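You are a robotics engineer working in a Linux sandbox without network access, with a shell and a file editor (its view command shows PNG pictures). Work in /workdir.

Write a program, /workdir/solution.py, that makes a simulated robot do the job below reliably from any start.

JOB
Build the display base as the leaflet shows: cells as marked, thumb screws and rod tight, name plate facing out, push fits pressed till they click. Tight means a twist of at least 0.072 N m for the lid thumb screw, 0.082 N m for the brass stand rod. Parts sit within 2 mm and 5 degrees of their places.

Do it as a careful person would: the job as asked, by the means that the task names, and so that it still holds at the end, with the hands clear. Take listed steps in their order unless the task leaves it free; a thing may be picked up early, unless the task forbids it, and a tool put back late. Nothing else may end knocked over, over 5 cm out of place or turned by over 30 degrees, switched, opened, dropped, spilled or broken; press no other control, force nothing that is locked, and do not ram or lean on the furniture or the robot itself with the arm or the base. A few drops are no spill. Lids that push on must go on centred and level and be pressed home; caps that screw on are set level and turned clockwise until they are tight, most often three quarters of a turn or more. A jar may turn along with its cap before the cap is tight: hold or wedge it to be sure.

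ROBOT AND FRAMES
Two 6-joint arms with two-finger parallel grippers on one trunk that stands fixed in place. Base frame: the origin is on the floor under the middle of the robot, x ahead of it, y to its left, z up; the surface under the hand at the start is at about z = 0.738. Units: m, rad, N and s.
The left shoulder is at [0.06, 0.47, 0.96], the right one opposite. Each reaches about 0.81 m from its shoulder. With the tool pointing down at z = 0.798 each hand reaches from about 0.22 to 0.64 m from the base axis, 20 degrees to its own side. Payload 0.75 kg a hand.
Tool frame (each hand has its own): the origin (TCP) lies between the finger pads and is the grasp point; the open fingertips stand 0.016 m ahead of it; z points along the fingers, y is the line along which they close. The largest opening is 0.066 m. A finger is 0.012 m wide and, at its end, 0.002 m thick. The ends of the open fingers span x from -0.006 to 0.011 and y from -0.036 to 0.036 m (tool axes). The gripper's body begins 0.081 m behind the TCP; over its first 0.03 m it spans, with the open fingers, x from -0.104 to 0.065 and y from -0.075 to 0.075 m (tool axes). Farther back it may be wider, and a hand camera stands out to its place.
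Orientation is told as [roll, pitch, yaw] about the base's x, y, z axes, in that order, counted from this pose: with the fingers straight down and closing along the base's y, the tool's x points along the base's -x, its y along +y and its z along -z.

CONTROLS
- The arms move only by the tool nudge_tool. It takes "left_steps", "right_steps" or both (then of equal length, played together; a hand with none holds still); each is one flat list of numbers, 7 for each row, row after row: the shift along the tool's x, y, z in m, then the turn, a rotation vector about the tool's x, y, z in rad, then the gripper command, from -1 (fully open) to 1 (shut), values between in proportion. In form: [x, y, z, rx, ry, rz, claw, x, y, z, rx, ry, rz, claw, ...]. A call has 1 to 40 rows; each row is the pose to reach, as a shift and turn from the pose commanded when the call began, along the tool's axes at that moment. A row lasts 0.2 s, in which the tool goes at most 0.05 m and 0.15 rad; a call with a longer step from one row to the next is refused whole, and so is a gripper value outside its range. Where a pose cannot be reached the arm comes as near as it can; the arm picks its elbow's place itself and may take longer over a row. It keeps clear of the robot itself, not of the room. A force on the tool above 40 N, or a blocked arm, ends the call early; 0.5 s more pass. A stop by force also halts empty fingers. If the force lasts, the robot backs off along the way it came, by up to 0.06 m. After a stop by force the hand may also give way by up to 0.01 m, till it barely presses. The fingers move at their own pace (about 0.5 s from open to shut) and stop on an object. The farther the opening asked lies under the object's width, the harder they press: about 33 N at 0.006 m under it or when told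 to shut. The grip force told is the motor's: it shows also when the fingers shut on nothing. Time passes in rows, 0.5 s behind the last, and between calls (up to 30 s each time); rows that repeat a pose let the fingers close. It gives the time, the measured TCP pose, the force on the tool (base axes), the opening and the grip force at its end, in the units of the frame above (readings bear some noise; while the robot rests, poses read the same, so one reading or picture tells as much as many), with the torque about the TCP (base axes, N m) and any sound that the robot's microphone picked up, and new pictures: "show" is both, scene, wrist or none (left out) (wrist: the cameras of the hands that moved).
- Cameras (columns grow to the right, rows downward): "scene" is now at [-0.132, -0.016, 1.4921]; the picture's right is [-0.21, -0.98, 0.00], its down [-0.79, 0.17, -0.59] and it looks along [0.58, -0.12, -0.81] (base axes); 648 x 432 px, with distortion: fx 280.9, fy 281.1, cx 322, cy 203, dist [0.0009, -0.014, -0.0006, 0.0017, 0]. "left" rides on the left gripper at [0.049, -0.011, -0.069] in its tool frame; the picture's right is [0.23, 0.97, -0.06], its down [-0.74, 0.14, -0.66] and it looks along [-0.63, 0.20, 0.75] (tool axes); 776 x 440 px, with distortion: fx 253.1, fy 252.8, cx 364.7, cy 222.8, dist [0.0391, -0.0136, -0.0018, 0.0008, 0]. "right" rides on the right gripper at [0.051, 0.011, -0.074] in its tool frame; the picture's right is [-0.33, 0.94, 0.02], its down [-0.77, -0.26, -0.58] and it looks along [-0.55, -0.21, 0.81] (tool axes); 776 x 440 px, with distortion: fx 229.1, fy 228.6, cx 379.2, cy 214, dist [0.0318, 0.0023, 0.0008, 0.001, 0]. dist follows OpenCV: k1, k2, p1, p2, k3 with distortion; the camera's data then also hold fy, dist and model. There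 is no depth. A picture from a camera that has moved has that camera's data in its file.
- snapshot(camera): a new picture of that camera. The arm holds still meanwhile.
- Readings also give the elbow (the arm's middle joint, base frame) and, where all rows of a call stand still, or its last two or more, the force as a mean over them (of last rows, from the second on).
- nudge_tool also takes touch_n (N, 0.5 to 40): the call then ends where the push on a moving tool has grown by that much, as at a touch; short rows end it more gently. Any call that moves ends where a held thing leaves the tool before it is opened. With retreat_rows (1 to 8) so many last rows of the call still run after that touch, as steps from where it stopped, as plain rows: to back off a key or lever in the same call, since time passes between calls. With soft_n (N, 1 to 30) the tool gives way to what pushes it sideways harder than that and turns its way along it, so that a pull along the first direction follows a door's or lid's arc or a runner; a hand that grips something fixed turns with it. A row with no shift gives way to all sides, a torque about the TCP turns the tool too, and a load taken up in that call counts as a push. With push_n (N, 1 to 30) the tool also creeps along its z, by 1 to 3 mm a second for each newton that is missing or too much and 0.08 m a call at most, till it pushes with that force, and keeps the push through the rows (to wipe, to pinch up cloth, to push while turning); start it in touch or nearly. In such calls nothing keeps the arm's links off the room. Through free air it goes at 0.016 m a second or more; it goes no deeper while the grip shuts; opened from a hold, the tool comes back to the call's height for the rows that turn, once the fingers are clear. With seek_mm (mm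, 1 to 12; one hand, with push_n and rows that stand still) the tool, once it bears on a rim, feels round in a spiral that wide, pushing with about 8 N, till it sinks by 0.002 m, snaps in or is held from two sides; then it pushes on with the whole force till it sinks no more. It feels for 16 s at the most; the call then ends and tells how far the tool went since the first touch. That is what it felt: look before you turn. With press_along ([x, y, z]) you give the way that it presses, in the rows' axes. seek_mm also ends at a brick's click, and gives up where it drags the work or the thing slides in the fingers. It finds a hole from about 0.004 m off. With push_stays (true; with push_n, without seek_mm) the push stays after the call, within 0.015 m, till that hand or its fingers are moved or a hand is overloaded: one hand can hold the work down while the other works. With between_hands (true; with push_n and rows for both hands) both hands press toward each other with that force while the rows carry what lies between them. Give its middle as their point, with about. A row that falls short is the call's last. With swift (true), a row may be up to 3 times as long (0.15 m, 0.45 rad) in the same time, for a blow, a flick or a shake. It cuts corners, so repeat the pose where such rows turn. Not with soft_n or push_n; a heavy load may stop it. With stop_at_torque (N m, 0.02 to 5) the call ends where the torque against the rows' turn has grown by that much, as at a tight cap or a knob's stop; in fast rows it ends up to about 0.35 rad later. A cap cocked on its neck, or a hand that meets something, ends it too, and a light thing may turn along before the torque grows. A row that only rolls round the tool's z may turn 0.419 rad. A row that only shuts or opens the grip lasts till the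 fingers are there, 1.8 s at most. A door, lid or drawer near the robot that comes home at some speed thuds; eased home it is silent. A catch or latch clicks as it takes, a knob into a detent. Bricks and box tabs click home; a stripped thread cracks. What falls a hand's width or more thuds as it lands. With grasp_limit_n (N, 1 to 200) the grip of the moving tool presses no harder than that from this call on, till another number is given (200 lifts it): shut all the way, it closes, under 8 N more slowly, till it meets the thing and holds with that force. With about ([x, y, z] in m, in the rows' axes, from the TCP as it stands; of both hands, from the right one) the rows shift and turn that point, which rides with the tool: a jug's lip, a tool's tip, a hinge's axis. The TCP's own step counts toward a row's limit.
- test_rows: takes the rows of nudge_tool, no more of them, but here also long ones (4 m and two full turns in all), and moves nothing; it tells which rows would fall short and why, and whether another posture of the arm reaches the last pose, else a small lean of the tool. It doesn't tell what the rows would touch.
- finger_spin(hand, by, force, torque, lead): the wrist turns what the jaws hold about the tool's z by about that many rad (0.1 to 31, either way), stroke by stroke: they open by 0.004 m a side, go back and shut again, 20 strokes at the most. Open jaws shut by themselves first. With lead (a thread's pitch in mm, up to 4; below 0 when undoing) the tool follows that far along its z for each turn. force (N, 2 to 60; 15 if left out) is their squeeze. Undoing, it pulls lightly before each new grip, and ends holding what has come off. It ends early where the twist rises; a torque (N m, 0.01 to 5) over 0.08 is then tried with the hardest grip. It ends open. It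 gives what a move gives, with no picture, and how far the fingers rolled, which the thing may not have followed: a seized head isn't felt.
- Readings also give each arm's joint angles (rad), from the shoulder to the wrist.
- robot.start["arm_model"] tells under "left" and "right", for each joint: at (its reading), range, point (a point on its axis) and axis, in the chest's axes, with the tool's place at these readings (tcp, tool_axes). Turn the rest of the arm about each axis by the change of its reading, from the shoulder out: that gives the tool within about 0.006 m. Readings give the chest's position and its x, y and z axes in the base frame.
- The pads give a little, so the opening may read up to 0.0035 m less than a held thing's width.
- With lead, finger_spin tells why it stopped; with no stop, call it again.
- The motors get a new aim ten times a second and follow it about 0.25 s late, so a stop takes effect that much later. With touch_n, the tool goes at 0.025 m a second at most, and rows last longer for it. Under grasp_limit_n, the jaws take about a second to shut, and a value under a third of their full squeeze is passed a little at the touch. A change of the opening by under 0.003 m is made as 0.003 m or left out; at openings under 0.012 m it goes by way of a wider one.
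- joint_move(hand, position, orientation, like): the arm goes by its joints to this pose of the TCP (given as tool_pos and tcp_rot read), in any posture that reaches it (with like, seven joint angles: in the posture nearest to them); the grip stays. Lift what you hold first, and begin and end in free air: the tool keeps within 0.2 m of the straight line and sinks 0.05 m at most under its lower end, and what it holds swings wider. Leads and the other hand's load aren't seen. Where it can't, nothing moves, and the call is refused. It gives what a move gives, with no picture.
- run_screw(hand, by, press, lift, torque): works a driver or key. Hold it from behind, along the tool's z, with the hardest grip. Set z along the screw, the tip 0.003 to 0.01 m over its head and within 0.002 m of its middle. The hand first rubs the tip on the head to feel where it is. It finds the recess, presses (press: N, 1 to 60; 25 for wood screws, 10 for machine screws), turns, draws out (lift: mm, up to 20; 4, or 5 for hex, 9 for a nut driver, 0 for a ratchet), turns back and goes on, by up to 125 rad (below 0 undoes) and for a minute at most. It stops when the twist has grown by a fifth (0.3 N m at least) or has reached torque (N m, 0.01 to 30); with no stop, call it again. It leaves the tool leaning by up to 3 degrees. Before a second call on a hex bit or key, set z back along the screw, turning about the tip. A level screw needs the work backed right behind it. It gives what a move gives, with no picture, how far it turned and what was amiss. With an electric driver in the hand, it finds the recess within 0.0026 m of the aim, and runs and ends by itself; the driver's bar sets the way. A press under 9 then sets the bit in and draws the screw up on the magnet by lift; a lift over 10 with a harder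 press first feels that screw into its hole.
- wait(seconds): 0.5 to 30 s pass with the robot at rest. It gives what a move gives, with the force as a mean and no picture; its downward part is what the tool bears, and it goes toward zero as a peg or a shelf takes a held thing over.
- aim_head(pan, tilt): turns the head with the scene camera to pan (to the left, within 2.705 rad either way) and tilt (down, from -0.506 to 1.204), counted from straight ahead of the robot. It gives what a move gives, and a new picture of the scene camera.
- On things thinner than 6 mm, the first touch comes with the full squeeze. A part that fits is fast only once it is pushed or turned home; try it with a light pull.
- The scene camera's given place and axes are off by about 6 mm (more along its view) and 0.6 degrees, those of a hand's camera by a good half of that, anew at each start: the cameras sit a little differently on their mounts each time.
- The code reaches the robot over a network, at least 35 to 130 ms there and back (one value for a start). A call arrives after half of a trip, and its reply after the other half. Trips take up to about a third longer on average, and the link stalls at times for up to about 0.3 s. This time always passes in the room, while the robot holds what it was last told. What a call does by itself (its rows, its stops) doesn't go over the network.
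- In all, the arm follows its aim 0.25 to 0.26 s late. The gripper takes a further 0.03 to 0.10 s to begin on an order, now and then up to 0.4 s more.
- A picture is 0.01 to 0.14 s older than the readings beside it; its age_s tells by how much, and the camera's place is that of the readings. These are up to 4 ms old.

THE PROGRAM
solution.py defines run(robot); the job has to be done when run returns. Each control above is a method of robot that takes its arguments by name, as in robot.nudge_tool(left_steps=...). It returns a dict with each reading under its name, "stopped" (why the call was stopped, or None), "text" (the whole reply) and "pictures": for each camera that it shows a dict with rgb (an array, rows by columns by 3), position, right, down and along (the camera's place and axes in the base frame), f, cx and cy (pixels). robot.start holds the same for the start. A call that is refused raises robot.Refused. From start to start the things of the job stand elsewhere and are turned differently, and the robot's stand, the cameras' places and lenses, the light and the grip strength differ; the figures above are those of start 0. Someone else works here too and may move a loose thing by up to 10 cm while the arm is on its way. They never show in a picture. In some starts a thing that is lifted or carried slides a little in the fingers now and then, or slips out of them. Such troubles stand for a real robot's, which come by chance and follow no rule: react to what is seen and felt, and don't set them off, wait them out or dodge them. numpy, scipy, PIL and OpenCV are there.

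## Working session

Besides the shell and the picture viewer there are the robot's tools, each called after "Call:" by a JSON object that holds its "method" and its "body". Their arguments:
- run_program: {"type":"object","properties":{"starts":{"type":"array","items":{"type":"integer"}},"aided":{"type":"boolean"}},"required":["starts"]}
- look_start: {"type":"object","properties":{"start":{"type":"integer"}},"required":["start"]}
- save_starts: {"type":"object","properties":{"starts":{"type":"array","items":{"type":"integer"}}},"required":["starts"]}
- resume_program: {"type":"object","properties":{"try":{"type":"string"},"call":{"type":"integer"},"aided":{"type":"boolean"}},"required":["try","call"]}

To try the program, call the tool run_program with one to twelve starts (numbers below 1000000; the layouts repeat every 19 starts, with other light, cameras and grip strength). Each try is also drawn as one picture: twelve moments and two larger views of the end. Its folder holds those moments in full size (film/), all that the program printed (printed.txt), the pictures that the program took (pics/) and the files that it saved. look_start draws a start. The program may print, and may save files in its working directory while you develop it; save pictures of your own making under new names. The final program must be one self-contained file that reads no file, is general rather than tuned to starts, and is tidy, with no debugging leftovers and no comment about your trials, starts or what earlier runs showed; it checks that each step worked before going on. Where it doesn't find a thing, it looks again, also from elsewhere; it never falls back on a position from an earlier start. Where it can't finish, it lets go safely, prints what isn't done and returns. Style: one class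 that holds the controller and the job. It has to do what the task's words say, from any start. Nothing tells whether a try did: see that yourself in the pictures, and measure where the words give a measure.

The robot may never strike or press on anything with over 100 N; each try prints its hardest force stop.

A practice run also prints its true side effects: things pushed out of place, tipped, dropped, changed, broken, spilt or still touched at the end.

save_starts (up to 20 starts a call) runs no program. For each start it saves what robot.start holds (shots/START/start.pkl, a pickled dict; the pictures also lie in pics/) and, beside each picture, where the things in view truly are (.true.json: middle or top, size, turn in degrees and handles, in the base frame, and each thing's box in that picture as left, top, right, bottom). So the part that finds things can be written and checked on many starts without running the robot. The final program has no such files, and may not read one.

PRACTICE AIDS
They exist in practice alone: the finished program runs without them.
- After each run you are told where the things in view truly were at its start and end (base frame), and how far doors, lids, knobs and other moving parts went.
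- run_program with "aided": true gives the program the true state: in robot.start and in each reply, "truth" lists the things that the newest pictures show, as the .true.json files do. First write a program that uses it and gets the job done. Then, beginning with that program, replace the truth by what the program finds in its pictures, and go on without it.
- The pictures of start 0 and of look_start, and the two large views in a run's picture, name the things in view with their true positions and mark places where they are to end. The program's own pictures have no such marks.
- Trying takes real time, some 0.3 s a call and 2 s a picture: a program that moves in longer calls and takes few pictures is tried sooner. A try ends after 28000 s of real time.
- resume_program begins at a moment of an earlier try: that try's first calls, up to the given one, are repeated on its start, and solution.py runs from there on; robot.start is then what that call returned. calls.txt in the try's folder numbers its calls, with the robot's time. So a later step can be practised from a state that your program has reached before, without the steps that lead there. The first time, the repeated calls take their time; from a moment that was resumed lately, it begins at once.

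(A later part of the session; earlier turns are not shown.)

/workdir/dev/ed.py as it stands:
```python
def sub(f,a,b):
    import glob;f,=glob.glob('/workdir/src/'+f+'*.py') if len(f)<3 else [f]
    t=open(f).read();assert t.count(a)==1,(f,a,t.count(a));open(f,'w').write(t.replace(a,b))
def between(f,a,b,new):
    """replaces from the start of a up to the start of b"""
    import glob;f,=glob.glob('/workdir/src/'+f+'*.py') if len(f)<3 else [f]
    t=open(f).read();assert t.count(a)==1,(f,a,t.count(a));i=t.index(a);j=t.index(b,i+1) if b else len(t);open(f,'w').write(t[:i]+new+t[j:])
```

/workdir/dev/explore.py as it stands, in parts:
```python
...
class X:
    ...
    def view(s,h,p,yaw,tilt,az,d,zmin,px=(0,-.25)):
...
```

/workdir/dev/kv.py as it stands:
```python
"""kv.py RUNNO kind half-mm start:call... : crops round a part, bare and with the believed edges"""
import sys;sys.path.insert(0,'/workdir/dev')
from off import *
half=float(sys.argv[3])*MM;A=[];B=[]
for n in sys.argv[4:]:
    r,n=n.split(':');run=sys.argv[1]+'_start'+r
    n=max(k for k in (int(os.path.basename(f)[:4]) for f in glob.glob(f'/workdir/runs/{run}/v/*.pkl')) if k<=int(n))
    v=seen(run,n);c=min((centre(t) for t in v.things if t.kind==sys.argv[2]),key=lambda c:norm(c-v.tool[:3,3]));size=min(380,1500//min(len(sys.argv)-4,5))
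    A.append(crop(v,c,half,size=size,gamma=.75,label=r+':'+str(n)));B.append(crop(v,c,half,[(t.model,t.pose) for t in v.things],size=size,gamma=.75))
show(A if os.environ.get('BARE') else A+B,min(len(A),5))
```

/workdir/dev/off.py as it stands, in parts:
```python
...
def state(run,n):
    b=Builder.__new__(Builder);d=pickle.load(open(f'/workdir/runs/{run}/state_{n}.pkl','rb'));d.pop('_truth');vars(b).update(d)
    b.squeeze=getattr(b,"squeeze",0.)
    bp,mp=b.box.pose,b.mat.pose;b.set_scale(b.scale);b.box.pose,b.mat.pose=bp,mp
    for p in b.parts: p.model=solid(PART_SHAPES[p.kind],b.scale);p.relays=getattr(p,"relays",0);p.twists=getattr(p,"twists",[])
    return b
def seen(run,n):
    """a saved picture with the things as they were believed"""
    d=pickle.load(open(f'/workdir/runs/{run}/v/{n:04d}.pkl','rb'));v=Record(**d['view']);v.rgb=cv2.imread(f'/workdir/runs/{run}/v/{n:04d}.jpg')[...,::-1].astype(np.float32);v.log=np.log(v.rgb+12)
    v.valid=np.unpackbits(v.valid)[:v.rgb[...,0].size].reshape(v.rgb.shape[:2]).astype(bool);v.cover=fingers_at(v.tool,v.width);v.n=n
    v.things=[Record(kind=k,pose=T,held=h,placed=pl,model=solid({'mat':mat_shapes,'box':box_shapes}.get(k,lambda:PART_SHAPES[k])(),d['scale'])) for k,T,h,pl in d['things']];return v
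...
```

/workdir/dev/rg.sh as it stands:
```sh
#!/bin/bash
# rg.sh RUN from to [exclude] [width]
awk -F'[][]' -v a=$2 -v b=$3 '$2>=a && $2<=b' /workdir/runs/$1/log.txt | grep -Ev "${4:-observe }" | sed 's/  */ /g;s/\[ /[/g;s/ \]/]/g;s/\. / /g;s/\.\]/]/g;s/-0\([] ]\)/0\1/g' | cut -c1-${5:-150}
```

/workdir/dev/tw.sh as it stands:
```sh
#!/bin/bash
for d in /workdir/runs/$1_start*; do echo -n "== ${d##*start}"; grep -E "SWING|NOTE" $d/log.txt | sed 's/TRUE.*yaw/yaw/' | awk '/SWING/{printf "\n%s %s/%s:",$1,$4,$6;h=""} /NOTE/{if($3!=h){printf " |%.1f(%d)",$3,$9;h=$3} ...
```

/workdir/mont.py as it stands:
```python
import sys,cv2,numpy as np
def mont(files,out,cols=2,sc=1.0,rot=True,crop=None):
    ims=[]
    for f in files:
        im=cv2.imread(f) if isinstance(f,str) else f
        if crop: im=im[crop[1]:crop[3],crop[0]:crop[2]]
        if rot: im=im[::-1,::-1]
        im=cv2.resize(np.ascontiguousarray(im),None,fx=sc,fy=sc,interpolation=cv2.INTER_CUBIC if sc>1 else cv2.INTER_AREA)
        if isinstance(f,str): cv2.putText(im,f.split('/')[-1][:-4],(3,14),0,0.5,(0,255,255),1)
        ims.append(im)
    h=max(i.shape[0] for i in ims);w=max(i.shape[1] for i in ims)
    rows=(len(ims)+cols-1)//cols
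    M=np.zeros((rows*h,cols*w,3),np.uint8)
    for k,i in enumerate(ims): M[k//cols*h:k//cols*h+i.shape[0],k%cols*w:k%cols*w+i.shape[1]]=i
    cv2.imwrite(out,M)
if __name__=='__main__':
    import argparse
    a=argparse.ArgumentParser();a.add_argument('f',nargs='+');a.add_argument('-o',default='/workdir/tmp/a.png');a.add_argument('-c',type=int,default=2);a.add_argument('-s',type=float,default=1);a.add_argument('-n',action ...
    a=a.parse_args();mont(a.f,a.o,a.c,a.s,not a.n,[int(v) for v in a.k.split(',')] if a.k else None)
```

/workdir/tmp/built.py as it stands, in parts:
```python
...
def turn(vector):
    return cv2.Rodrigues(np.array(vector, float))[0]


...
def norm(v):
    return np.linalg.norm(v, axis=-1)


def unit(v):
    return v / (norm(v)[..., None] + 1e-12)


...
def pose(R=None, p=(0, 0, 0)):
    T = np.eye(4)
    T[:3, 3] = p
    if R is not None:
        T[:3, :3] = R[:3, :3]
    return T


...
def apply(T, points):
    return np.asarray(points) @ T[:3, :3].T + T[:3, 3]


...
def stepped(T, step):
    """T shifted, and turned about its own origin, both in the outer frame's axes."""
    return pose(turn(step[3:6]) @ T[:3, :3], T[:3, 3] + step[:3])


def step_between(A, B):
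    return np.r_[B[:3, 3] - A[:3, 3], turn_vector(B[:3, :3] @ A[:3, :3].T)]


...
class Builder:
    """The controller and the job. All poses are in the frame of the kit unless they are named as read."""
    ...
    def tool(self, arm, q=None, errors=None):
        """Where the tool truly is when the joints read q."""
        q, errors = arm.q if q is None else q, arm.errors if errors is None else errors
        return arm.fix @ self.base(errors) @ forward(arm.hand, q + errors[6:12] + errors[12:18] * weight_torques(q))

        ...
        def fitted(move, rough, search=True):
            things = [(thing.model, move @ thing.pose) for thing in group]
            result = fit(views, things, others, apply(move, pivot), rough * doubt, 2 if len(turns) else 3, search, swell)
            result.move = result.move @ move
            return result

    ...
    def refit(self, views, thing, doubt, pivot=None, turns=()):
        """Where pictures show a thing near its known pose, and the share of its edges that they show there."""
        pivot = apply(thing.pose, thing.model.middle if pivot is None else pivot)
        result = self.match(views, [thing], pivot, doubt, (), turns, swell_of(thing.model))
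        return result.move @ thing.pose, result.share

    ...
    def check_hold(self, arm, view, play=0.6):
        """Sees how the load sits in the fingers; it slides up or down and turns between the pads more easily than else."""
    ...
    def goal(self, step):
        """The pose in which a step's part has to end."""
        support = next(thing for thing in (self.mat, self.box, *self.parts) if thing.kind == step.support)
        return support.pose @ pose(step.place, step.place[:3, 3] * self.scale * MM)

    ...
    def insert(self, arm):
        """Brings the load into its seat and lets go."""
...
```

```bash
cd /workdir && X='observe|follow . [0-9][0-9]|press 0'; bash dev/rg.sh 046_start113 582 645 "$X" 140; echo; bash dev/rg.sh 046_start111 672 700 "$X|follow" 140
```

```text
[582] grip 23.8 -> 23.8 0.0
[583] follow r 6 to [45.5 -16.8 89.7] miss [0.1 0.7 0.9 -0.1 0 0.3] F [1.4 1.5 -3.7]
[583] ===== 11 plate t 1821 sim 1216
[585] fit plate 0.53 110 [-3.6 -3.5 -0.1 1.5 -0.5 9.6] crop 105
[585] MOVED plate [-4.9 -2.4 -1.2 -1.4 -1.5 -169.3]
[585] LETTERS -1.0 0.000 0.001
[587] fit plate 0.56 95 [4.5 4.1 -0.1 0 -2 2.1] crop 106
[587] MOVED plate [4.4 0.6 -9.9 -89.3 1.7 1.7]
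[587] LETTERS -1.0 0.004 0.016
[587] PLATE text faces [0 0 -1] up [0 1 0]
[587] ROUTE plate True cpu 6
[587] PICK plate right cost 7.51 False [-13.2 0 11.3] -2.5 tilt [31, 30] at [257.5 -137 2.3]
[589] fit plate 0.77 71 [-0.1 0.3 0 0.5 -0.2 1.6] crop 107
[590] follow r 6 to [282.8 -125 36.4] miss [-0.6 0.8 0 0.3 0.1 0] F [-3.7 0.8 2.3]
[591] follow r 1 to [283.7 -126.8 36.2] miss [0.3 -1.1 0.1 -0.3 0 0.2] F [-2.9 0.3 -0.4]
[592] follow r 1 to [283.7 -126.8 36.2] miss [0.3 -1.1 -0.2 -0.3 -0.1 0.2] F [-2.8 0.7 0]
[593] follow r 5 to [283.3 -124.5 18.3] miss [-0.1 1.2 -0.1 0 0 0.1] F [-2.8 0.6 2.1]
[594] follow r 1 to [283.7 -125.4 18] miss [0.3 0.3 -0.2 0 -0.1 0.1] F [0.1 0.5 -1.1]
[595] fit plate 0.74 162 [0.3 0.5 0.1 0.2 0.1 -0.5] crop 108
[596] follow r 3 to [283.8 -123.7 15.5] miss [2.2 1.7 2.5 0.4 -0.1 -0.2] F [1.2 -1.4 7.5]
[597] >> press 2 [272.1 -123.1 3.6] w 31.1 F [-0.1 0.5 2.4]
[598] grip 0.0 -> 1.7 32.8
[598] SETBACK the fingers missed the plate pick<fetch<place<build
[600] grip 7.7 -> 7.3 0.1
[601] follow r 7 to [284.6 -122.9 54.7] miss [0.4 0.6 -0.8 0.2 0 0.1] F [-0.5 0.1 -4]
[607] SEARCH 3 [('plate', 257, -136, 0)]
[607] ===== 11 plate t 1867 sim 1266
[608] follow r 8 to [273.7 -152.7 74.4] miss [0.4 1.1 -0.7 0.1 0 0] F [-3.1 0 0]
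[609] fit plate 0.96 84 [0.4 -0.5 0 0 -0.1 -0.7] crop 109
[609] LETTERS -1.0 0.002 0.173
[609] PLATE text faces [0 0 1] up [0 -1 0]
[609] ROUTE plate True cpu 9
[609] PICK plate right cost 6.34 False [0 0 11.3] -2.5 tilt [0, 0] at [256.8 -124.8 1.7]
[611] fit plate 0.89 122 [0.2 0.2 0 -0.1 -0.2 -0.3] crop 110
[612] follow r 6 to [253.4 -135.6 38.7] miss [0.3 0.1 -0.7 0 0.2 0.2] F [0.6 0.1 2]
[613] follow r 5 to [252.6 -136.7 20.7] miss [-0.4 -0.9 -0.7 0 0 0.2] F [0.2 0.3 1.5]
[614] follow r 1 to [253.2 -135.8 20.8] miss [0.2 0 0.1 0 0 -0.1] F [-0.4 -0.2 -1.3]
[615] fit plate 0.85 237 [-0.4 -0.2 -0.2 -0.5 0.1 0.7] crop 111
[616] follow r 4 to [252.8 -135.2 17.9] miss [0.2 0.6 1.6 0.1 0.1 -0.3] F [-5.1 -2.1 8.6]
[617] >> press 2 [256.6 -136.4 1.6] w 31.1 F [-2.9 -0.4 -0.2]
[618] grip 0.0 -> 0.0 26.1
[618] SETBACK the fingers missed the plate pick<fetch<place<build
[620] grip 6.0 -> 5.9 0.1
[621] follow r 7 to [253.5 -133.3 59.3] miss [0.9 1.3 0 0.3 -0.1 0] F [-0.4 0.2 -4.4]
[627] SEARCH 3 [('plate', 256, -136, 1)]
[627] ===== 11 plate t 1906 sim 1312
[629] fit plate 0.99 86 [0.2 -0.4 0 -0.1 -0.1 -0.1] crop 112
[629] LETTERS -1.0 0.001 0.169
[629] PLATE text faces [0 0 1] up [0 -1 0]
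[629] ROUTE plate True cpu 6
[629] PICK plate right cost 6.17 False [0 0 11.3] -2.5 tilt [-1, 0] at [255.9 -125.3 1.8]
[631] fit plate 0.91 126 [0 -0.1 0 -0.1 -0.1 -0.9] crop 113
[632] follow r 6 to [253.8 -139.3 36.5] miss [0.8 -2.8 -2 -0.6 0 0.3] F [-1.6 -0.1 2]
[633] follow r 2 to [252.7 -134.1 38.8] miss [-0.2 2.4 0.3 0.3 0 -0.3] F [0.7 -0.2 -5.4]
[634] follow r 1 to [252.1 -136.6 39] miss [-0.8 -0.2 0.2 -0.1 0.3 0.3] F [1.4 0.5 -0.7]
[635] follow r 5 to [252.7 -136.7 20.9] miss [-0.2 -0.2 0.4 -0.1 0.1 0.3] F [2.4 -0.8 2]
[636] fit plate 0.85 226 [-0.7 0 -0.7 -1 -0.7 0.6] crop 114
[637] follow r 4 to [252 -136.4 16.3] miss [0 -0.1 0.4 0.1 -0.1 -0.1] F [-4.2 -1.9 4.5]
[638] >> press 2 [255.9 -136.6 0.1] w 30.5 F [0.7 0.6 2.4]
[639] grip 0.0 -> 21.3 33.3
[640] follow r 7 to [253 -134.7 60.1] miss [0.9 0.7 -1 0.2 -0.2 0] F [0.6 1 -4.7]
[641] held plate 0.98 96 [0.2 0.1 0.6 -0.1 -0.7 -0.4] crop 115
[643] held plate 0.82 94 [0 0.1 0.3 0 -0.2 -0.2] crop 116
[644] follow r 4 to [15.8 -116.1 40.8] miss [1.6 -1 -1.4 -0.1 -0.5 0.1] F [-0.6 -0.7 1.3]
[645] follow r 1 to [14 -113.8 40.9] miss [-0.2 1.4 0.2 0.4 0.1 0.1] F [-0.6 0 -0.7]

[674] >> rub 2 [-0.1 0.3 25.7 4.1 -7 -0.4] w 10.6 F [10.5 -12.8 -3.3] 
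[675] >> rub 2 [-2 -1.4 25.1 0.3 -0.9 -0.4] w 10.6 F [4.5 -6.3 3.5] 
[675] >> above [-2 -1.4 25.1 0.3 -0.9 -0.4] w 10.6 F [4.5 -6.3 3.5] 
[675] >> lowered [-2 -1.4 25.1 0.3 -0.9 -0.4] w 10.6 F [4.5 -6.3 3.5] 
[676] >> press 1 [-1.8 -1.2 31.6 0.3 -0.9 -0.5] w 10.6 F [-7.6 11.3 -0.6] 
[677] held rod 0.66 127 [-0.2 -0.1 -2.4 0.2 -4.1 -0.1] crop 130
[677] held rod 0.56 144 [-2 1.3 9.8 2 13 -2] crop 131
[677] ENTERED False [4.2 3 33.3 2.4 -4.6 0.1] TRUE [2 2 99] yaw -71.0 tilt 2 box [0.476, -0.08] -90.0
[679] held rod 0.60 137 [0.5 0.3 1.3 0.7 1.5 -0.4] crop 132
[679] held rod 0.53 111 [-1.9 -0.1 1.1 0.2 5.6 -0.1] crop 133
[684] >> rub 2 [0.3 -1.3 25.6 4.2 -6.8 -0.9] w 10.6 F [8 -10.2 -3.1] 
[685] >> rub 2 [-3.7 -3.3 25.2 1.1 -1.4 -0.6] w 10.6 F [-4.9 7.9 7] 
[685] >> above [-3.7 -3.3 25.2 1.1 -1.4 -0.6] w 10.6 F [-4.9 7.9 7] 
[685] >> lowered [-3.7 -3.3 25.2 1.1 -1.4 -0.6] w 10.6 F [-4.9 7.9 7] 
[686] >> press 1 [-3.9 -3.6 25.3 1 -1.3 -0.7] w 10.6 F [2.2 -2.5 3.4] 
[687] held rod 0.58 141 [1.2 -0.1 1.5 -0.4 -0.2 0.2] crop 134
[687] held rod 0.62 140 [6.8 0.1 11.8 0.7 4.7 -0.4] crop 135
[687] ENTERED False [-0.6 -0.1 23.3 1.6 -1.3 -0.2] TRUE [0 0 93] yaw -70.0 tilt 0 box [0.473, -0.076] -91.0
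[689] held rod 0.60 157 [4.1 -0.4 9.2 -0.1 5 0.1] crop 136
[689] held rod 0.71 134 [6.9 0.1 11.9 0.5 1.7 -0.2] crop 137
[694] >> rub 2 [-2.3 -3.1 16.5 3.5 -6.5 0] w 10.6 F [5.2 -8.1 -2.2] 
[695] >> rub 2 [-3.4 -3.5 13.1 -0.1 0 -0.3] w 10.6 F [-5.9 7.8 -0.8] 
[695] >> above [-3.4 -3.5 13.1 -0.1 0 -0.3] w 10.6 F [-5.9 7.8 -0.8] 
[695] >> lowered [-3.4 -3.5 13.1 -0.1 0 -0.3] w 10.6 F [-5.9 7.8 -0.8] 
[695] >> rub 2 [-3.4 -3.5 13.1 -0.1 0 -0.3] w 10.6 F [-5.9 7.8 -0.8] 
[695] SETBACK the left arm can't reach that far bear<rub<wiggle<thread_in<insert<place<build
[695] ENTERED True [-3.4 -3.5 13.1 -0.1 0 -0.3] TRUE [-0.1 1 96] yaw -76.0 tilt 1 box [0.472, -0.077] -93.0
[697] grip 16.6 -> 16.7 0.1
```

```bash
cd /workdir && export OMP_NUM_THREADS=1 OPENBLAS_NUM_THREADS=1 && bash dev/rg.sh 046_start111 655 674 'observe|follow . [0-9][0-9]' 150; python dev/kv.py 046 rod 70 111:665 111:669 111:677 111:687 111:689
```

```text
[656] fit rod 0.96 165 [0 -1 0 -0.1 -0.3 0] crop 122
[657] follow l 6 to [-340.7 48.8 76.2] miss [-0.5 -0.8 -0.8 -0.3 0.1 -0.2] F [-5.3 1.1 1.6]
[658] follow l 1 to [-340.2 50.7 77] miss [0 1.1 0.3 0.2 0.1 0.1] F [3.5 0 -1.5]
[659] follow l 1 to [-340.1 50.3 76.9] miss [0.1 0.7 0.2 0.2 -0.2 0] F [2 -1.3 -0.8]
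[660] follow l 5 to [-340 49.7 59.3] miss [0.2 0.1 0.3 0.2 -0.2 -0.1] F [1.8 0.4 1.6]
[661] fit rod 0.97 298 [-0.4 -0.2 0 0.4 -0.5 0] crop 123
[662] grip 0.0 -> 10.6 28.5
[663] follow l 7 to [-340.1 49.3 103] miss [-0.1 -0.5 -1.2 -0.1 0 0] F [3.2 -0.3 -4]
[664] held rod 0.49 158 [1.1 -0.2 1.3 0.1 0.5 -0.1] crop 124
[664] held rod 0.48 133 [-2.2 -0.2 4.4 0 7.6 0] crop 125
[666] held rod 0.57 150 [1.4 0 1.9 0.1 0.7 0] crop 126
[666] held rod 0.60 126 [1.3 0 1.9 0.2 1.4 -0.2] crop 127
[667] follow l 5 to [1.5 -4.5 107.9] miss [-0.8 -0.6 -5.2 -0.1 0.3 -0.2] F [2.3 -1.2 1.4]
[668] follow l 3 to [1.9 -4.2 111.7] miss [-0.4 -0.3 -1.5 -0.2 0.3 0.1] F [6.9 -8.9 -2.9]
[669] held rod 0.55 141 [2.3 -0.7 -1.3 -1.6 -9.3 1.1] crop 128
[669] held rod 0.51 139 [1.9 0 1.9 0 -0.2 0] crop 129
[670] follow l 4 to [-2 -4 110.2] miss [-0.1 1.7 0.7 0.4 -0.2 0.1] F [1.5 -2.1 -1.8]
[671] follow l 1 to [-2.1 -5 110] miss [-0.1 0.6 0.4 0.3 0.1 0] F [1.5 -0.9 -3.5]
[672] follow l 1 to [-2.3 -5 110] miss [-0.4 0.7 0.1 0.2 0 -0.2] F [-2.9 3.6 -3.8]
[673] follow l 3 to [-1.8 -4.2 108.1] miss [0 1.5 2.6 0.5 -0.4 -0.1] F [1.2 -2.9 4]
[674] >> rub 2 [-0.1 0.3 25.7 4.1 -7 -0.4] w 10.6 F [10.5 -12.8 -3.3] 
```

View /workdir/tmp/a.png

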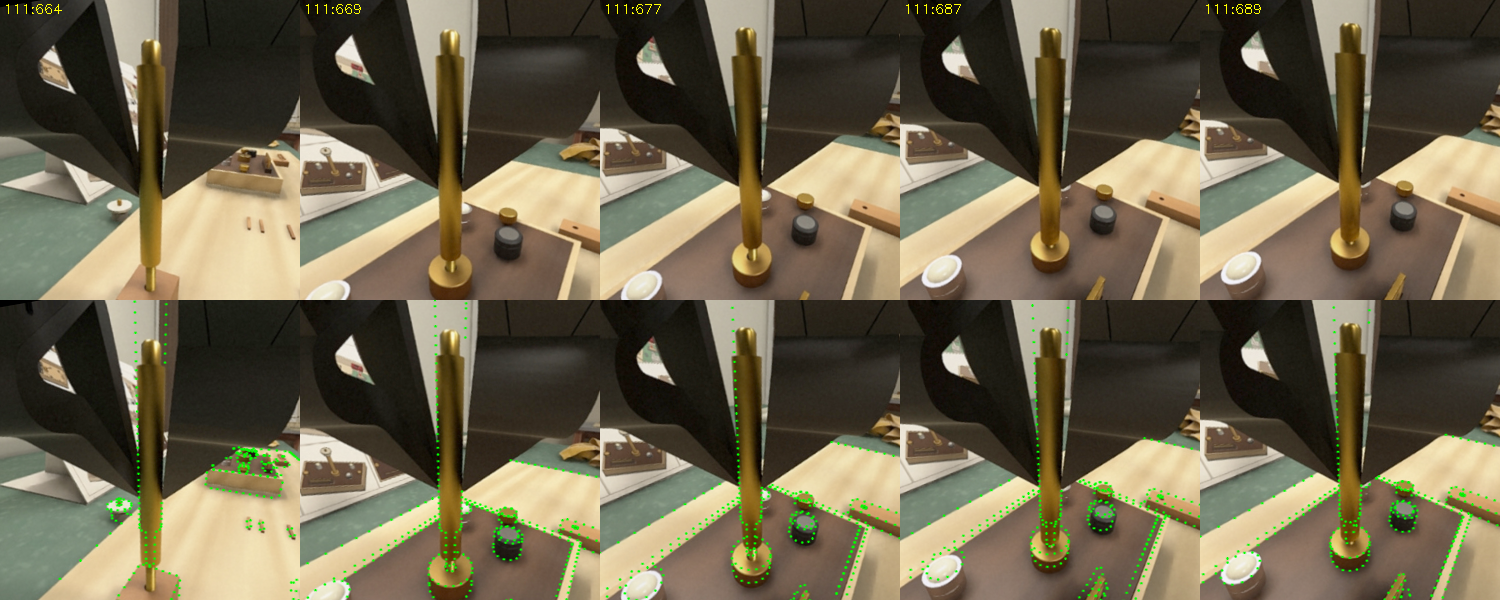

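```bash
cd /workdir && export OMP_NUM_THREADS=1 OPENBLAS_NUM_THREADS=1 && grep -n 'tips\|swings\|turns' src/[n-q]*.py | cut -c1-170; grep -n -A4 '^def stepped' src/a_geom.py; grep -n -A52 '^def fit(' src/d_vision.py
```

```text
src/n_look.py:167:        """Looks at the plate's faces and turns its pose so that the name is on its -y side and upright."""
src/n_look.py:238:    def match(self, views, group, pivot, doubt, others=(), turns=(), swell=0.0):
src/n_look.py:239:        """The best fit for things that move as one: close to where they were, more widely, and after some turns."""
src/n_look.py:244:            result = fit(views, things, others, apply(move, pivot), rough * doubt, 2 if len(turns) else 3, search, swell)
src/n_look.py:249:        trials += [(0.03, fitted(pose(turn(vector), pivot) @ pose(p=-pivot), 0.7)) for vector in turns]
src/n_look.py:250:        if len(turns):
src/n_look.py:254:    def refit(self, views, thing, doubt, pivot=None, turns=()):
src/n_look.py:257:        result = self.match(views, [thing], pivot, doubt, (), turns, swell_of(thing.model))
src/p_handle.py:21:        tips = np.outer((-20 * DEG, 20 * DEG), unit(np.cross(UP, part.pose[:3, 2]))) if part.kind == "screw" else ()
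src/p_handle.py:23:            tips = [math.pi * UP]
src/p_handle.py:26:        trials = [self.refit([view], part, doubt, None, tips), *((result.move @ part.pose, result.share) for result in close)]
src/p_handle.py:87:        """Sees how the load sits in the fingers; it slides up or down and turns between the pads more easily than else."""
src/p_handle.py:93:        swings = np.outer(np.array([-16, -8, 8, 16]) * DEG, view.tool[:3, 1]) if part.kind != "plate" else ()
src/p_handle.py:94:        T, share = self.refit([view], part, doubt, part.plan.grasp.point, swings)
src/q_seat.py:132:        """Of the turns in which the load fits its seat, takes the one that best suits the hold as it has come out."""
src/q_seat.py:176:        doubt, tips, least = spread((0.6, 0.6, 1 + fit.inside / MM / 3), (lean, lean, 1)), (), 0.5
src/q_seat.py:178:            doubt, tips, least = spread((2, 0.6, 3), (7, 7, 1)), np.outer((-7 * DEG, 7 * DEG), goal[:3, 1]), 0.75
src/q_seat.py:179:        part.pose, share = self.refit(views, part, doubt, np.zeros(3), tips)
src/q_seat.py:188:        """Presses a part home with the fingertips; the board takes the push through its cap once that is on."""
87:def stepped(T, step):
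88-    """T shifted, and turned about its own origin, both in the outer frame's axes."""
89-    return pose(turn(step[3:6]) @ T[:3, :3], T[:3, 3] + step[:3])
90-
91-
132:def fit(views, things, others, pivot, doubt, spacing=4.0, search=True, swell=0.0):
133-    """Finds the common move of the things that lays their edges on those of the pictures.
134-
135-    The columns of doubt are the moves (shift, turn about pivot) of one standard deviation each; the search
136-    over their whole range uses the first five views. Things may look larger or smaller by the share swell
137-    without being taken for nearer or farther. Gives the move as a pose, the share of edges met, how closely
138-    they are met (0 to 1), their number and the covariance left.
139-    """
140-    size = doubt.shape[1] + 1
141-    state, weight = np.zeros(size), np.eye(size)
142-    result = Record(move=np.eye(4), share=0.0, closeness=0.0, count=0, covariance=doubt @ doubt.T)
143-    for reach, blurs in ((0, ()), (6, (3.0, 2.2, 1.6, 1.2)), (3, (1.2, 0.9, 0.7, 0.7)))[0 if search else 1:]:
144-        placed = [(model, result.move @ T) for model, T in things]
145-        seen = [(view, visible_edges(view, placed, others, spacing)) for view in (views if reach else views[:5])]
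146-        seen = [(view, edges, pixel_flow(view, edges.point, apply(result.move, pivot)) @ block_diag(doubt, swell))
147-                for view, edges in seen if len(edges.pixel) >= 6]
148-        if not seen:
149-            result.share = result.closeness = 0.0
150-            return result
151-        if not reach:
152-            state = rough_step(seen)
153-        else:
154-            rows = [(np.einsum("nk,nkp->np", edges.normal, flow), edges.alone, *edge_candidates(view, edges, reach))
155-                    for view, edges, flow in seen]
156-            across, alone, offsets, strengths = map(np.concatenate, zip(*rows))
157-            offsets += (across[:, :-1] @ state[:-1])[:, None]
158-            for blur in blurs:
159-                misses = offsets - (across @ state)[:, None]
160-                belief = strengths * np.exp(-0.5 * (misses / blur) ** 2)
161-                belief *= (np.where(alone, 1, 0.3) / (belief.sum(1) + 0.25) / (1.5 * blur) ** 2)[:, None]
162-                weight = (across.T * belief.sum(1)) @ across + np.eye(size)
163-                state = state + np.linalg.solve(weight, across.T @ (belief * misses).sum(1) - state)
164-            misses, clear = offsets - (across @ state)[:, None], np.minimum(2.5 * strengths, 1)
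165-            result.share, result.count = (clear * (abs(misses) < 1.2)).max(1).mean(), len(misses)
166-            result.closeness = (clear * np.exp(-misses ** 2)).max(1).mean()
167-        result.move = stepped(pose(p=pivot), doubt @ state[:-1]) @ pose(p=-pivot)
168-    result.covariance = doubt @ np.linalg.inv(weight)[:-1, :-1] @ doubt.T
169-    return result
170-
171-
172-def swell_of(model):
173-    """By what share blur and light may change a thing's apparent size."""
174-    return MM / norm(model.high - model.low)
175-
176-
177-def spread(shift, angle, axes=np.eye(3)):
178-    """Doubt of so many mm along and degrees about the given axes."""
179-    doubt = np.zeros((6, 6))
180-    doubt[:3, :3], doubt[3:, 3:] = axes[:3, :3] * np.multiply(shift, MM), axes[:3, :3] * np.multiply(angle, DEG)
181-    return doubt
182-
183-
```

```bash
cd /workdir && export OMP_NUM_THREADS=1 OPENBLAS_NUM_THREADS=1 && PYTHONPATH=dev python - <<'E'
from ed import *
sub('d','''def spread(shift, angle, axes=np.eye(3)):
''','''def turns_about(axis, *angles):
    """Steps that turn about an axis by so many degrees each."""
    return [np.r_[0, 0, 0, angle * DEG * axis] for angle in angles]


def spread(shift, angle, axes=np.eye(3)):
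''')
sub('n','''others=(), turns=(), swell=0.0):
        """The best fit for things that move as one: close to where they were, more widely, and after some turns."""''','''others=(), steps=(), swell=0.0):
        """The best fit for things that move as one: close to where they were, more widely, and after some steps."""''')
sub('n','2 if len(turns) else 3','2 if steps else 3')
sub('n','''fitted(pose(turn(vector), pivot) @ pose(p=-pivot), 0.7)) for vector in turns]
        if len(turns):''','''fitted(stepped(pose(p=pivot), step) @ pose(p=-pivot), 0.7)) for step in steps]
        if steps:''')
sub('n','pivot=None, turns=()):','pivot=None, steps=()):')
sub('n','doubt, (), turns, swell_of','doubt, (), steps, swell_of')
sub('p','np.outer((-20 * DEG, 20 * DEG), unit(np.cross(UP, part.pose[:3, 2])))','turns_about(unit(np.cross(UP, part.pose[:3, 2])), -20, 20)')
sub('p','tips = [math.pi * UP]','tips = turns_about(UP, 180)')
sub('p','''        swings = np.outer(np.array([-16, -8, 8, 16]) * DEG, view.tool[:3, 1]) if part.kind != "plate" else ()
        T, share = self.refit([view], part, doubt, part.plan.grasp.point, swings)
''','''        slips = turns_about(view.tool[:3, 1], -16, -8, 8, 16) if part.kind != "plate" else []
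        if part.kind == "rod":
            slips += [np.r_[way * MM * part.pose[:3, 2], 0, 0, 0] for way in (-27, -18, -9, 9, 18)]
        T, share = self.refit([view], part, doubt, part.plan.grasp.point, slips)
''')
sub('q','np.outer((-7 * DEG, 7 * DEG), goal[:3, 1])','turns_about(goal[:3, 1], -7, 7)')
E
cat > tmp/hr.py <<'E'
"""hr.py kind RUN... : re-run check_hold on the saved pictures"""
import sys,re;sys.path.insert(0,'/workdir/dev')
from off import *
kind=sys.argv[1]
for run in sys.argv[2:]:
    L=open(f'/workdir/runs/{run}/log.txt').read()
    b=state(run,os.path.basename(sorted(glob.glob(f'/workdir/runs/{run}/state_[0-9]*'))[0])[6:-4]);done=set()
    for n,rest in re.findall(rf'\[(\d+)\] held {kind} (.*) crop',L):
        if n in done: continue
        done.add(n);v=seen(run,int(n));arm=v.arm=b.arms[v.arm]
        for a in b.arms.values(): a.load=None
        b.mat,b.box=v.things[:2];b.parts=v.things[2:];p=next(t for t in v.things if t.held);arm.load=p;arm.width=v.width;p.in_hand=inv(v.tool)@p.pose;P=p.pose
        p.plan=Record(grasp=Record(width=v.width,point=apply(inv(p.in_hand),TIP-5*MM*UP)*(0,0,1)))
        shares=[];b.refit=lambda *a:(r:=Builder.refit(b,*a),shares.append(round(float(r[1]),2)))[0]
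        try: b.check_hold(arm,v)
        except Setback as e: print(e)
        d=step_between(np.eye(4),inv(P)@p.pose)*U
        print(run[9:],n,'old',rest.split()[0],'new',shares,'tip side %.1f along %.1f turn %.1f'%(norm(d[:2]),d[2],norm(d[3:5])),flush=True)
E
(python tmp/hr.py rod 046_start{111,109,110,112,113} > tmp/h0.txt 2>&1 & python tmp/hr.py rod 046_start{114,115,116} 045_start{101,102,103,104,105,107,108} > tmp/h1.txt 2>&1; wait); cat tmp/h0.txt tmp/h1.txt
```

```text
111 664 old 0.49 new [0.88] tip side 1.9 along -21.9 turn 2.1
111 666 old 0.57 new [0.84] tip side 0.5 along -20.4 turn 0.7
111 669 old 0.55 new [0.81] tip side 3.2 along -16.7 turn 3.5
111 677 old 0.66 new [0.85] tip side 2.9 along -18.4 turn 3.3
111 679 old 0.60 new [0.91] tip side 4.8 along -21.1 turn 5.0
111 687 old 0.58 new [0.84] tip side 1.1 along -19.0 turn 1.6
111 689 old 0.60 new [0.82] tip side 1.3 along -17.1 turn 2.0
109 692 old 0.87 new [0.87] tip side 0.5 along -0.1 turn 1.3
109 694 old 0.93 new [0.93] tip side 0.0 along -0.0 turn 0.0
109 709 old 0.95 new [0.92] tip side 1.3 along -0.7 turn 5.5
109 753 old 0.88 new [0.9] tip side 0.7 along -0.2 turn 1.0
109 755 old 0.84 new [0.84] tip side 1.8 along -0.2 turn 2.2
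109 757 old 0.87 new [0.88] tip side 0.8 along 0.3 turn 0.9
109 768 old 0.85 new [0.84] tip side 1.4 along 0.6 turn 1.6
110 628 old 0.90 new [0.86] tip side 0.6 along 0.4 turn 0.9
110 630 old 0.87 new [0.87] tip side 0.4 along -0.3 turn 0.5
110 632 old 0.84 new [0.86] tip side 0.0 along -0.0 turn 0.0
110 642 old 0.89 new [0.89] tip side 0.4 along 1.5 turn 0.3
112 692 old 0.90 new [0.89] tip side 0.2 along 0.2 turn 0.1
112 694 old 0.88 new [0.89] tip side 0.0 along 0.0 turn 0.0
112 696 old 0.91 new [0.91] tip side 0.0 along 0.0 turn 0.0
112 705 old 0.91 new [0.9] tip side 2.7 along -0.4 turn 3.4
113 724 old 0.78 new [0.79] tip side 1.1 along -0.2 turn 1.5
113 726 old 0.82 new [0.79] tip side 0.6 along -0.2 turn 0.8
113 729 old 0.82 new [0.8] tip side 0.3 along 0.3 turn 0.3
113 739 old 0.94 new [0.94] tip side 0.3 along 0.7 turn 0.5
114 667 old 0.83 new [0.85] tip side 0.6 along 0.2 turn 1.1
114 669 old 0.80 new [0.8] tip side 0.5 along -0.3 turn 0.5
114 672 old 0.79 new [0.76] tip side 0.2 along 0.2 turn 0.2
114 680 old 0.94 new [0.89] tip side 1.0 along 1.5 turn 1.5
115 685 old 0.72 new [0.74] tip side 1.1 along -0.5 turn 1.3
115 687 old 0.83 new [0.8] tip side 0.2 along -0.2 turn 0.3
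115 690 old 0.81 new [0.81] tip side 0.7 along 0.1 turn 0.9
115 700 old 0.84 new [0.8] tip side 3.7 along 1.8 turn 3.9
116 692 old 0.83 new [0.84] tip side 0.6 along 0.1 turn 0.6
116 694 old 0.87 new [0.85] tip side 0.3 along -0.3 turn 0.2
116 696 old 0.87 new [0.86] tip side 0.4 along 0.1 turn 0.4
116 705 old 0.72 new [0.76] tip side 6.3 along -5.8 turn 7.7
116 707 old 0.61 new [0.76] tip side 2.8 along 10.6 turn 2.7
116 717 old 0.93 new [0.93] tip side 1.5 along 2.5 turn 2.9
101 716 old 0.86 new [0.86] tip side 0.7 along -0.0 turn 0.4
101 718 old 0.90 new [0.9] tip side 0.0 along 0.0 turn 0.0
101 720 old 0.87 new [0.86] tip side 1.0 along -0.3 turn 0.8
101 729 old 0.87 new [0.87] tip side 4.2 along 0.1 turn 3.1
101 731 old 0.89 new [0.88] tip side 0.0 along 0.0 turn 0.0
101 744 old 0.92 new [0.91] tip side 0.4 along 0.6 turn 0.3
102 809 old 0.83 new [0.83] tip side 0.9 along -0.5 turn 1.4
102 811 old 0.93 new [0.93] tip side 0.2 along -0.2 turn 0.2
102 814 old 0.93 new [0.96] tip side 0.0 along 0.0 turn 0.0
102 824 old 0.90 new [0.89] tip side 0.8 along 2.8 turn 1.3
103 561 old 0.87 new [0.87] tip side 4.5 along -0.3 turn 6.5
103 567 old 0.88 new [0.88] tip side 3.4 along 0.2 turn 5.1
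103 588 old 0.95 new [0.94] tip side 0.8 along 0.5 turn 0.3
103 590 old 0.91 new [0.9] tip side 0.7 along -0.3 turn 0.6
103 592 old 0.92 new [0.92] tip side 0.4 along 0.2 turn 0.4
103 603 old 0.91 new [0.92] tip side 0.3 along -0.2 turn 0.3
104 552 old 0.80 new [0.8] tip side 1.1 along -0.1 turn 0.9
104 554 old 0.79 new [0.8] tip side 0.0 along 0.0 turn 0.0
104 557 old 0.80 new [0.8] tip side 0.0 along 0.0 turn 0.0
104 568 old 0.78 new [0.78] tip side 0.2 along 0.2 turn 0.1
105 665 old 0.87 new [0.84] tip side 0.3 along 0.0 turn 0.2
105 667 old 0.92 new [0.91] tip side 1.2 along -0.1 turn 1.5
105 669 old 0.91 new [0.91] tip side 0.0 along 0.0 turn 0.0
105 678 old 0.89 new [0.87] tip side 9.3 along 1.9 turn 11.8
107 598 old 0.82 new [0.8] tip side 0.1 along 0.3 turn 0.2
107 600 old 0.80 new [0.78] tip side 0.7 along -0.3 turn 0.8
107 603 old 0.81 new [0.8] tip side 0.3 along 0.2 turn 0.4
107 611 old 0.89 new [0.89] tip side 0.4 along 0.8 turn 0.2
108 551 old 0.83 new [0.82] tip side 0.6 along -0.1 turn 0.5
108 553 old 0.81 new [0.82] tip side 0.2 along -0.1 turn 0.4
108 556 old 0.83 new [0.83] tip side 0.0 along 0.0 turn 0.0
108 566 old 0.82 new [0.81] tip side 1.6 along 0.3 turn 1.5
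```

```bash
cd /workdir && ls && wc -l src/*.py && cat solution.py && bash dev/tw.sh 046 2>&1 | tail -40
```

```text
__pycache__
dev
mont.py
pics
runs
shots
solution.py
src
start0
tmp
   154 src/a_geom.py
   168 src/b_solid.py
   197 src/c_models.py
   188 src/d_vision.py
   212 src/e_find.py
   250 src/m_motion.py
   259 src/n_look.py
   141 src/o_plan.py
   145 src/p_handle.py
   224 src/q_seat.py
    87 src/r_screw.py
   164 src/s_job.py
  2189 total
import sys; sys.path.insert(0,'/workdir/dev')
from devrun import *
def run(robot): go(Dev(Proxy(robot)),patience=8,limit=8000)
== 109
[424] 340/0: |3.9(146) -2 -1 2 |3.1(176) 3 6 3 |2.4(-156) 2 5 -1 |1.7(-128) -1 0 6 |1.1(-50) 14 |0.9(-51) 9 |0.8(-52) 14 |0.6(-54) 8
[481] 150/-22: |3.8(-22) 3 |3.5(-165) 5 |3.1(54) 3 |2.8(-87) 4 |2.5(129) 5 |2.2(-13) 3 |1.9(-154) 2 |1.7(61) -3 |1.3(-80) 2 |1.1(-174) 9 |0.8(-177) 11 |0.8(179) 14 |1.1(176) 16
[772] 340/0: |5.6(177) 4 2 3 |5.4(-153) 3 2 0 |5.1(-125) 3 2 2 |4.7(-97) 2 3 1 |4.2(-67) 4 8 0 |3.5(-38) 1 5 0 |1.2(31) 14 |0.8(30) 12 |0.7(30) 14 |0.6(30) 14
== 110
[335] 165/-12: |4.3(54) 2 |4.0(-100) 3 |3.8(106) 4 |3.7(-50) -1 |3.2(154) 2 |2.9(-4) 0 |2.5(-160) 4 |2.4(42) 0 |1.8(-115) 4 |1.4(143) 12 |1.5(138) 19 |1.2(134) 13 |1.4(131) 9
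[410] 140/-30: |4.0(-2) 7 |3.8(-135) 1 |3.4(92) 7 |3.1(-41) 5 |3.0(-172) 4 |2.8(58) 4 |2.4(-73) 5 |2.2(155) 2 |2.0(21) 1 |1.7(-113) 9 |1.4(112) 7 |1.1(68) 17 |1.1(64) 16 |1.1(62) 11
[646] 115/-36: |5.2(178) -9 |5.1(72) -4 |4.8(-37) -7 |4.6(-146) 3 |4.3(108) 0 |4.0(2) -4 |3.8(-106) -4 |3.4(147) 2 |3.1(41) 0 |2.9(-65) 0 |2.5(-173) 2 |2.1(77) -1 |1.9(-31) 6 |1.6(-137) -5 |1.3(117) 0 |1.0(9) -1 |0.8(-98) 1 |0.5(-170) 12 |0.4(-171) 13 |0.3(-171) 11 |0.3(-172) 10 |0.3(-172) 8
== 111
[366] 335/0: |4.6(84) 1 -1 6 |4.1(118) 3 0 5 |3.4(151) 0 0 -1 |2.7(-174) 6 6 3 |2.1(-141) 3 2 4 |1.6(-105) 5 20 |1.3(-129) 16 |1.1(-130) 22
[429] 130/-30: |4.6(-20) 0 |4.6(-139) 0 |4.2(97) 4 |4.1(-24) 3 |3.8(-147) 3 |3.6(91) 1 |3.3(-31) 7 |2.9(-154) 6 |2.7(86) 0 |2.5(-37) 1 |2.2(-159) -4 |1.9(79) -4 |1.6(-44) 0 |1.4(-156) 12 |1.2(-163) 7 |1.1(-166) 10 |1.1(-169) 7 |1.1(-171) 19
[703] 340/0: |7.3(-158) 2 5 1 |5.7(-129) 5 3 1 |5.1(-101) 0 1 2 |4.7(-74) 0 2 4 |3.2(-42) 6 5 5 |2.7(-14) 3 7 1 |2.1(18) 6 11 |1.5(15) 11 |1.2(15) 11 |0.9(15) 12
== 112
[400] 340/0: |3.4(164) 1 6 1 |2.5(-168) 4 5 6 |2.1(-138) 5 4 4 |1.4(-110) 2 4 4 |0.7(-29) 7 18 |0.2(-33) 14 |0.3(-35) 12
[458] 340/0: |4.1(36) 0 6 4 |3.5(63) 2 6 6 |3.0(91) 4 3 4 |2.2(121) 0 4 7 |1.8(-156) 11 |1.3(-158) 17 |1.3(-159) 18
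[709] 340/0: |6.7(-115) 1 4 1 |6.3(-85) 2 2 1 |5.7(-56) 0 3 5 |5.0(-29) 3 6 5 |4.2(-1) 6 5 2 |3.5(30) 5 4 7 |2.6(57) 3 7 1 |1.7(83) 3 16 |1.0(64) 11 |0.6(63) 12 |0.3(63) 12
== 113
[354] 340/0: |3.6(-163) 2 6 2 |2.9(-133) 2 4 3 |2.0(-106) 4 4 4 |1.7(-78) 2 2 7 |0.9(-23) 18 |0.9(-25) 13 |0.8(-26) 15
[411] 150/-22: |3.3(-7) 8 |2.9(-148) 0 |2.6(70) 0 |2.5(-74) -2 |2.1(146) 2 |1.7(5) 2 |1.6(-140) 3 |1.4(79) 4 |1.3(-61) 5 |0.8(-157) 14 |0.7(-161) 15 8 |0.5(-166) 17
[743] 340/0: |6.5(103) 5 5 2 |6.3(132) 1 3 2 |6.1(162) 4 4 8 |5.7(-171) 0 5 3 |5.2(-144) 3 2 4 |4.5(-117) 4 7 7 |3.7(-86) 4 4 6 |3.0(-59) 4 15 |2.4(146) 19 |1.8(145) 19
== 114
[376] 335/0: |4.4(-123) 7 4 5 |4.1(-89) 5 6 2 |3.1(-56) 2 4 2 |2.5(-23) 0 5 10 |1.4(12) 3 9 |1.0(141) 10 |0.6(131) 16 |0.4(129) 12 |0.3(128) 13
[439] 130/-30: |4.2(-43) 0 |4.0(-162) 1 |3.7(73) 1 |3.4(-49) 6 |3.1(-172) 1 |2.7(66) 4 |2.7(-57) 4 |2.4(-180) 4 |2.2(58) 5 |1.8(-66) 1 |1.6(173) 7 |1.4(49) -1 |1.2(-72) 6 |0.8(-99) 10 |0.8(-102) 11 |0.8(-105) 16 |0.6(-108) 16
[684] 340/0: |5.9(79) 4 3 4 |5.5(107) 4 0 3 |5.1(137) 4 7 4 |4.5(165) 2 6 1 |4.0(-168) 0 5 1 |3.2(-138) 0 3 6 |2.2(-109) 2 8 13 |1.4(114) 13 |1.1(114) 12 |0.8(113) 11
== 115
[396] 340/0: |4.1(173) 3 6 2 |3.3(-158) 4 4 0 |2.7(-131) 6 8 |2.2(-8) 1 3 5 |1.5(21) 7 17 |1.1(-35) 11 |1.0(-36) 18
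[449] 140/-12: |4.1(-11) 0 |3.8(-142) 2 |3.5(86) 2 |3.2(-48) 2 |2.9(179) 3 |2.7(46) 0 |2.4(-86) 1 |2.1(143) 2 |1.9(12) 0 |1.6(-121) -1 |1.3(178) 15 |1.1(175) 11 |1.1(172) 9 |1.1(169) 9 |1.1(166) 7
[704] 335/0: |6.3(-124) 3 3 5 |6.1(-90) 1 2 4 |5.9(-55) 2 3 3 |4.4(-22) 4 2 1 |4.2(13) 0 4 3 |3.6(47) 4 3 2 |3.2(81) -1 4 2 |2.7(114) 0 7 |2.1(66) 7 13 |1.7(65) 8 14 |1.4(64) 11
== 116
[368] 340/0: |3.6(-177) 4 5 1 |3.3(-149) 5 5 8 |2.9(-119) 2 -2 1 |2.1(-90) 1 9 |1.5(54) 14 |1.2(52) 16 |1.2(51) 18
[416] 340/0: |3.6(108) 1 2 3 |3.1(137) 3 3 0 |2.3(164) 3 1 4 |1.6(-168) 0 5 13 |0.9(-23) 19 |0.8(-24) 17
[721] 335/0: |6.9(-169) 4 3 6 |6.7(-135) 5 2 3 |6.3(-101) 4 3 4 |5.7(-68) 2 5 1 |5.1(-33) 6 3 5 |4.5(0) 2 4 5 |3.7(35) 4 4 5 |2.9(68) 1 3 8 |2.2(-133) 5 8 |1.6(-133) 12 |1.2(-134) 19
```

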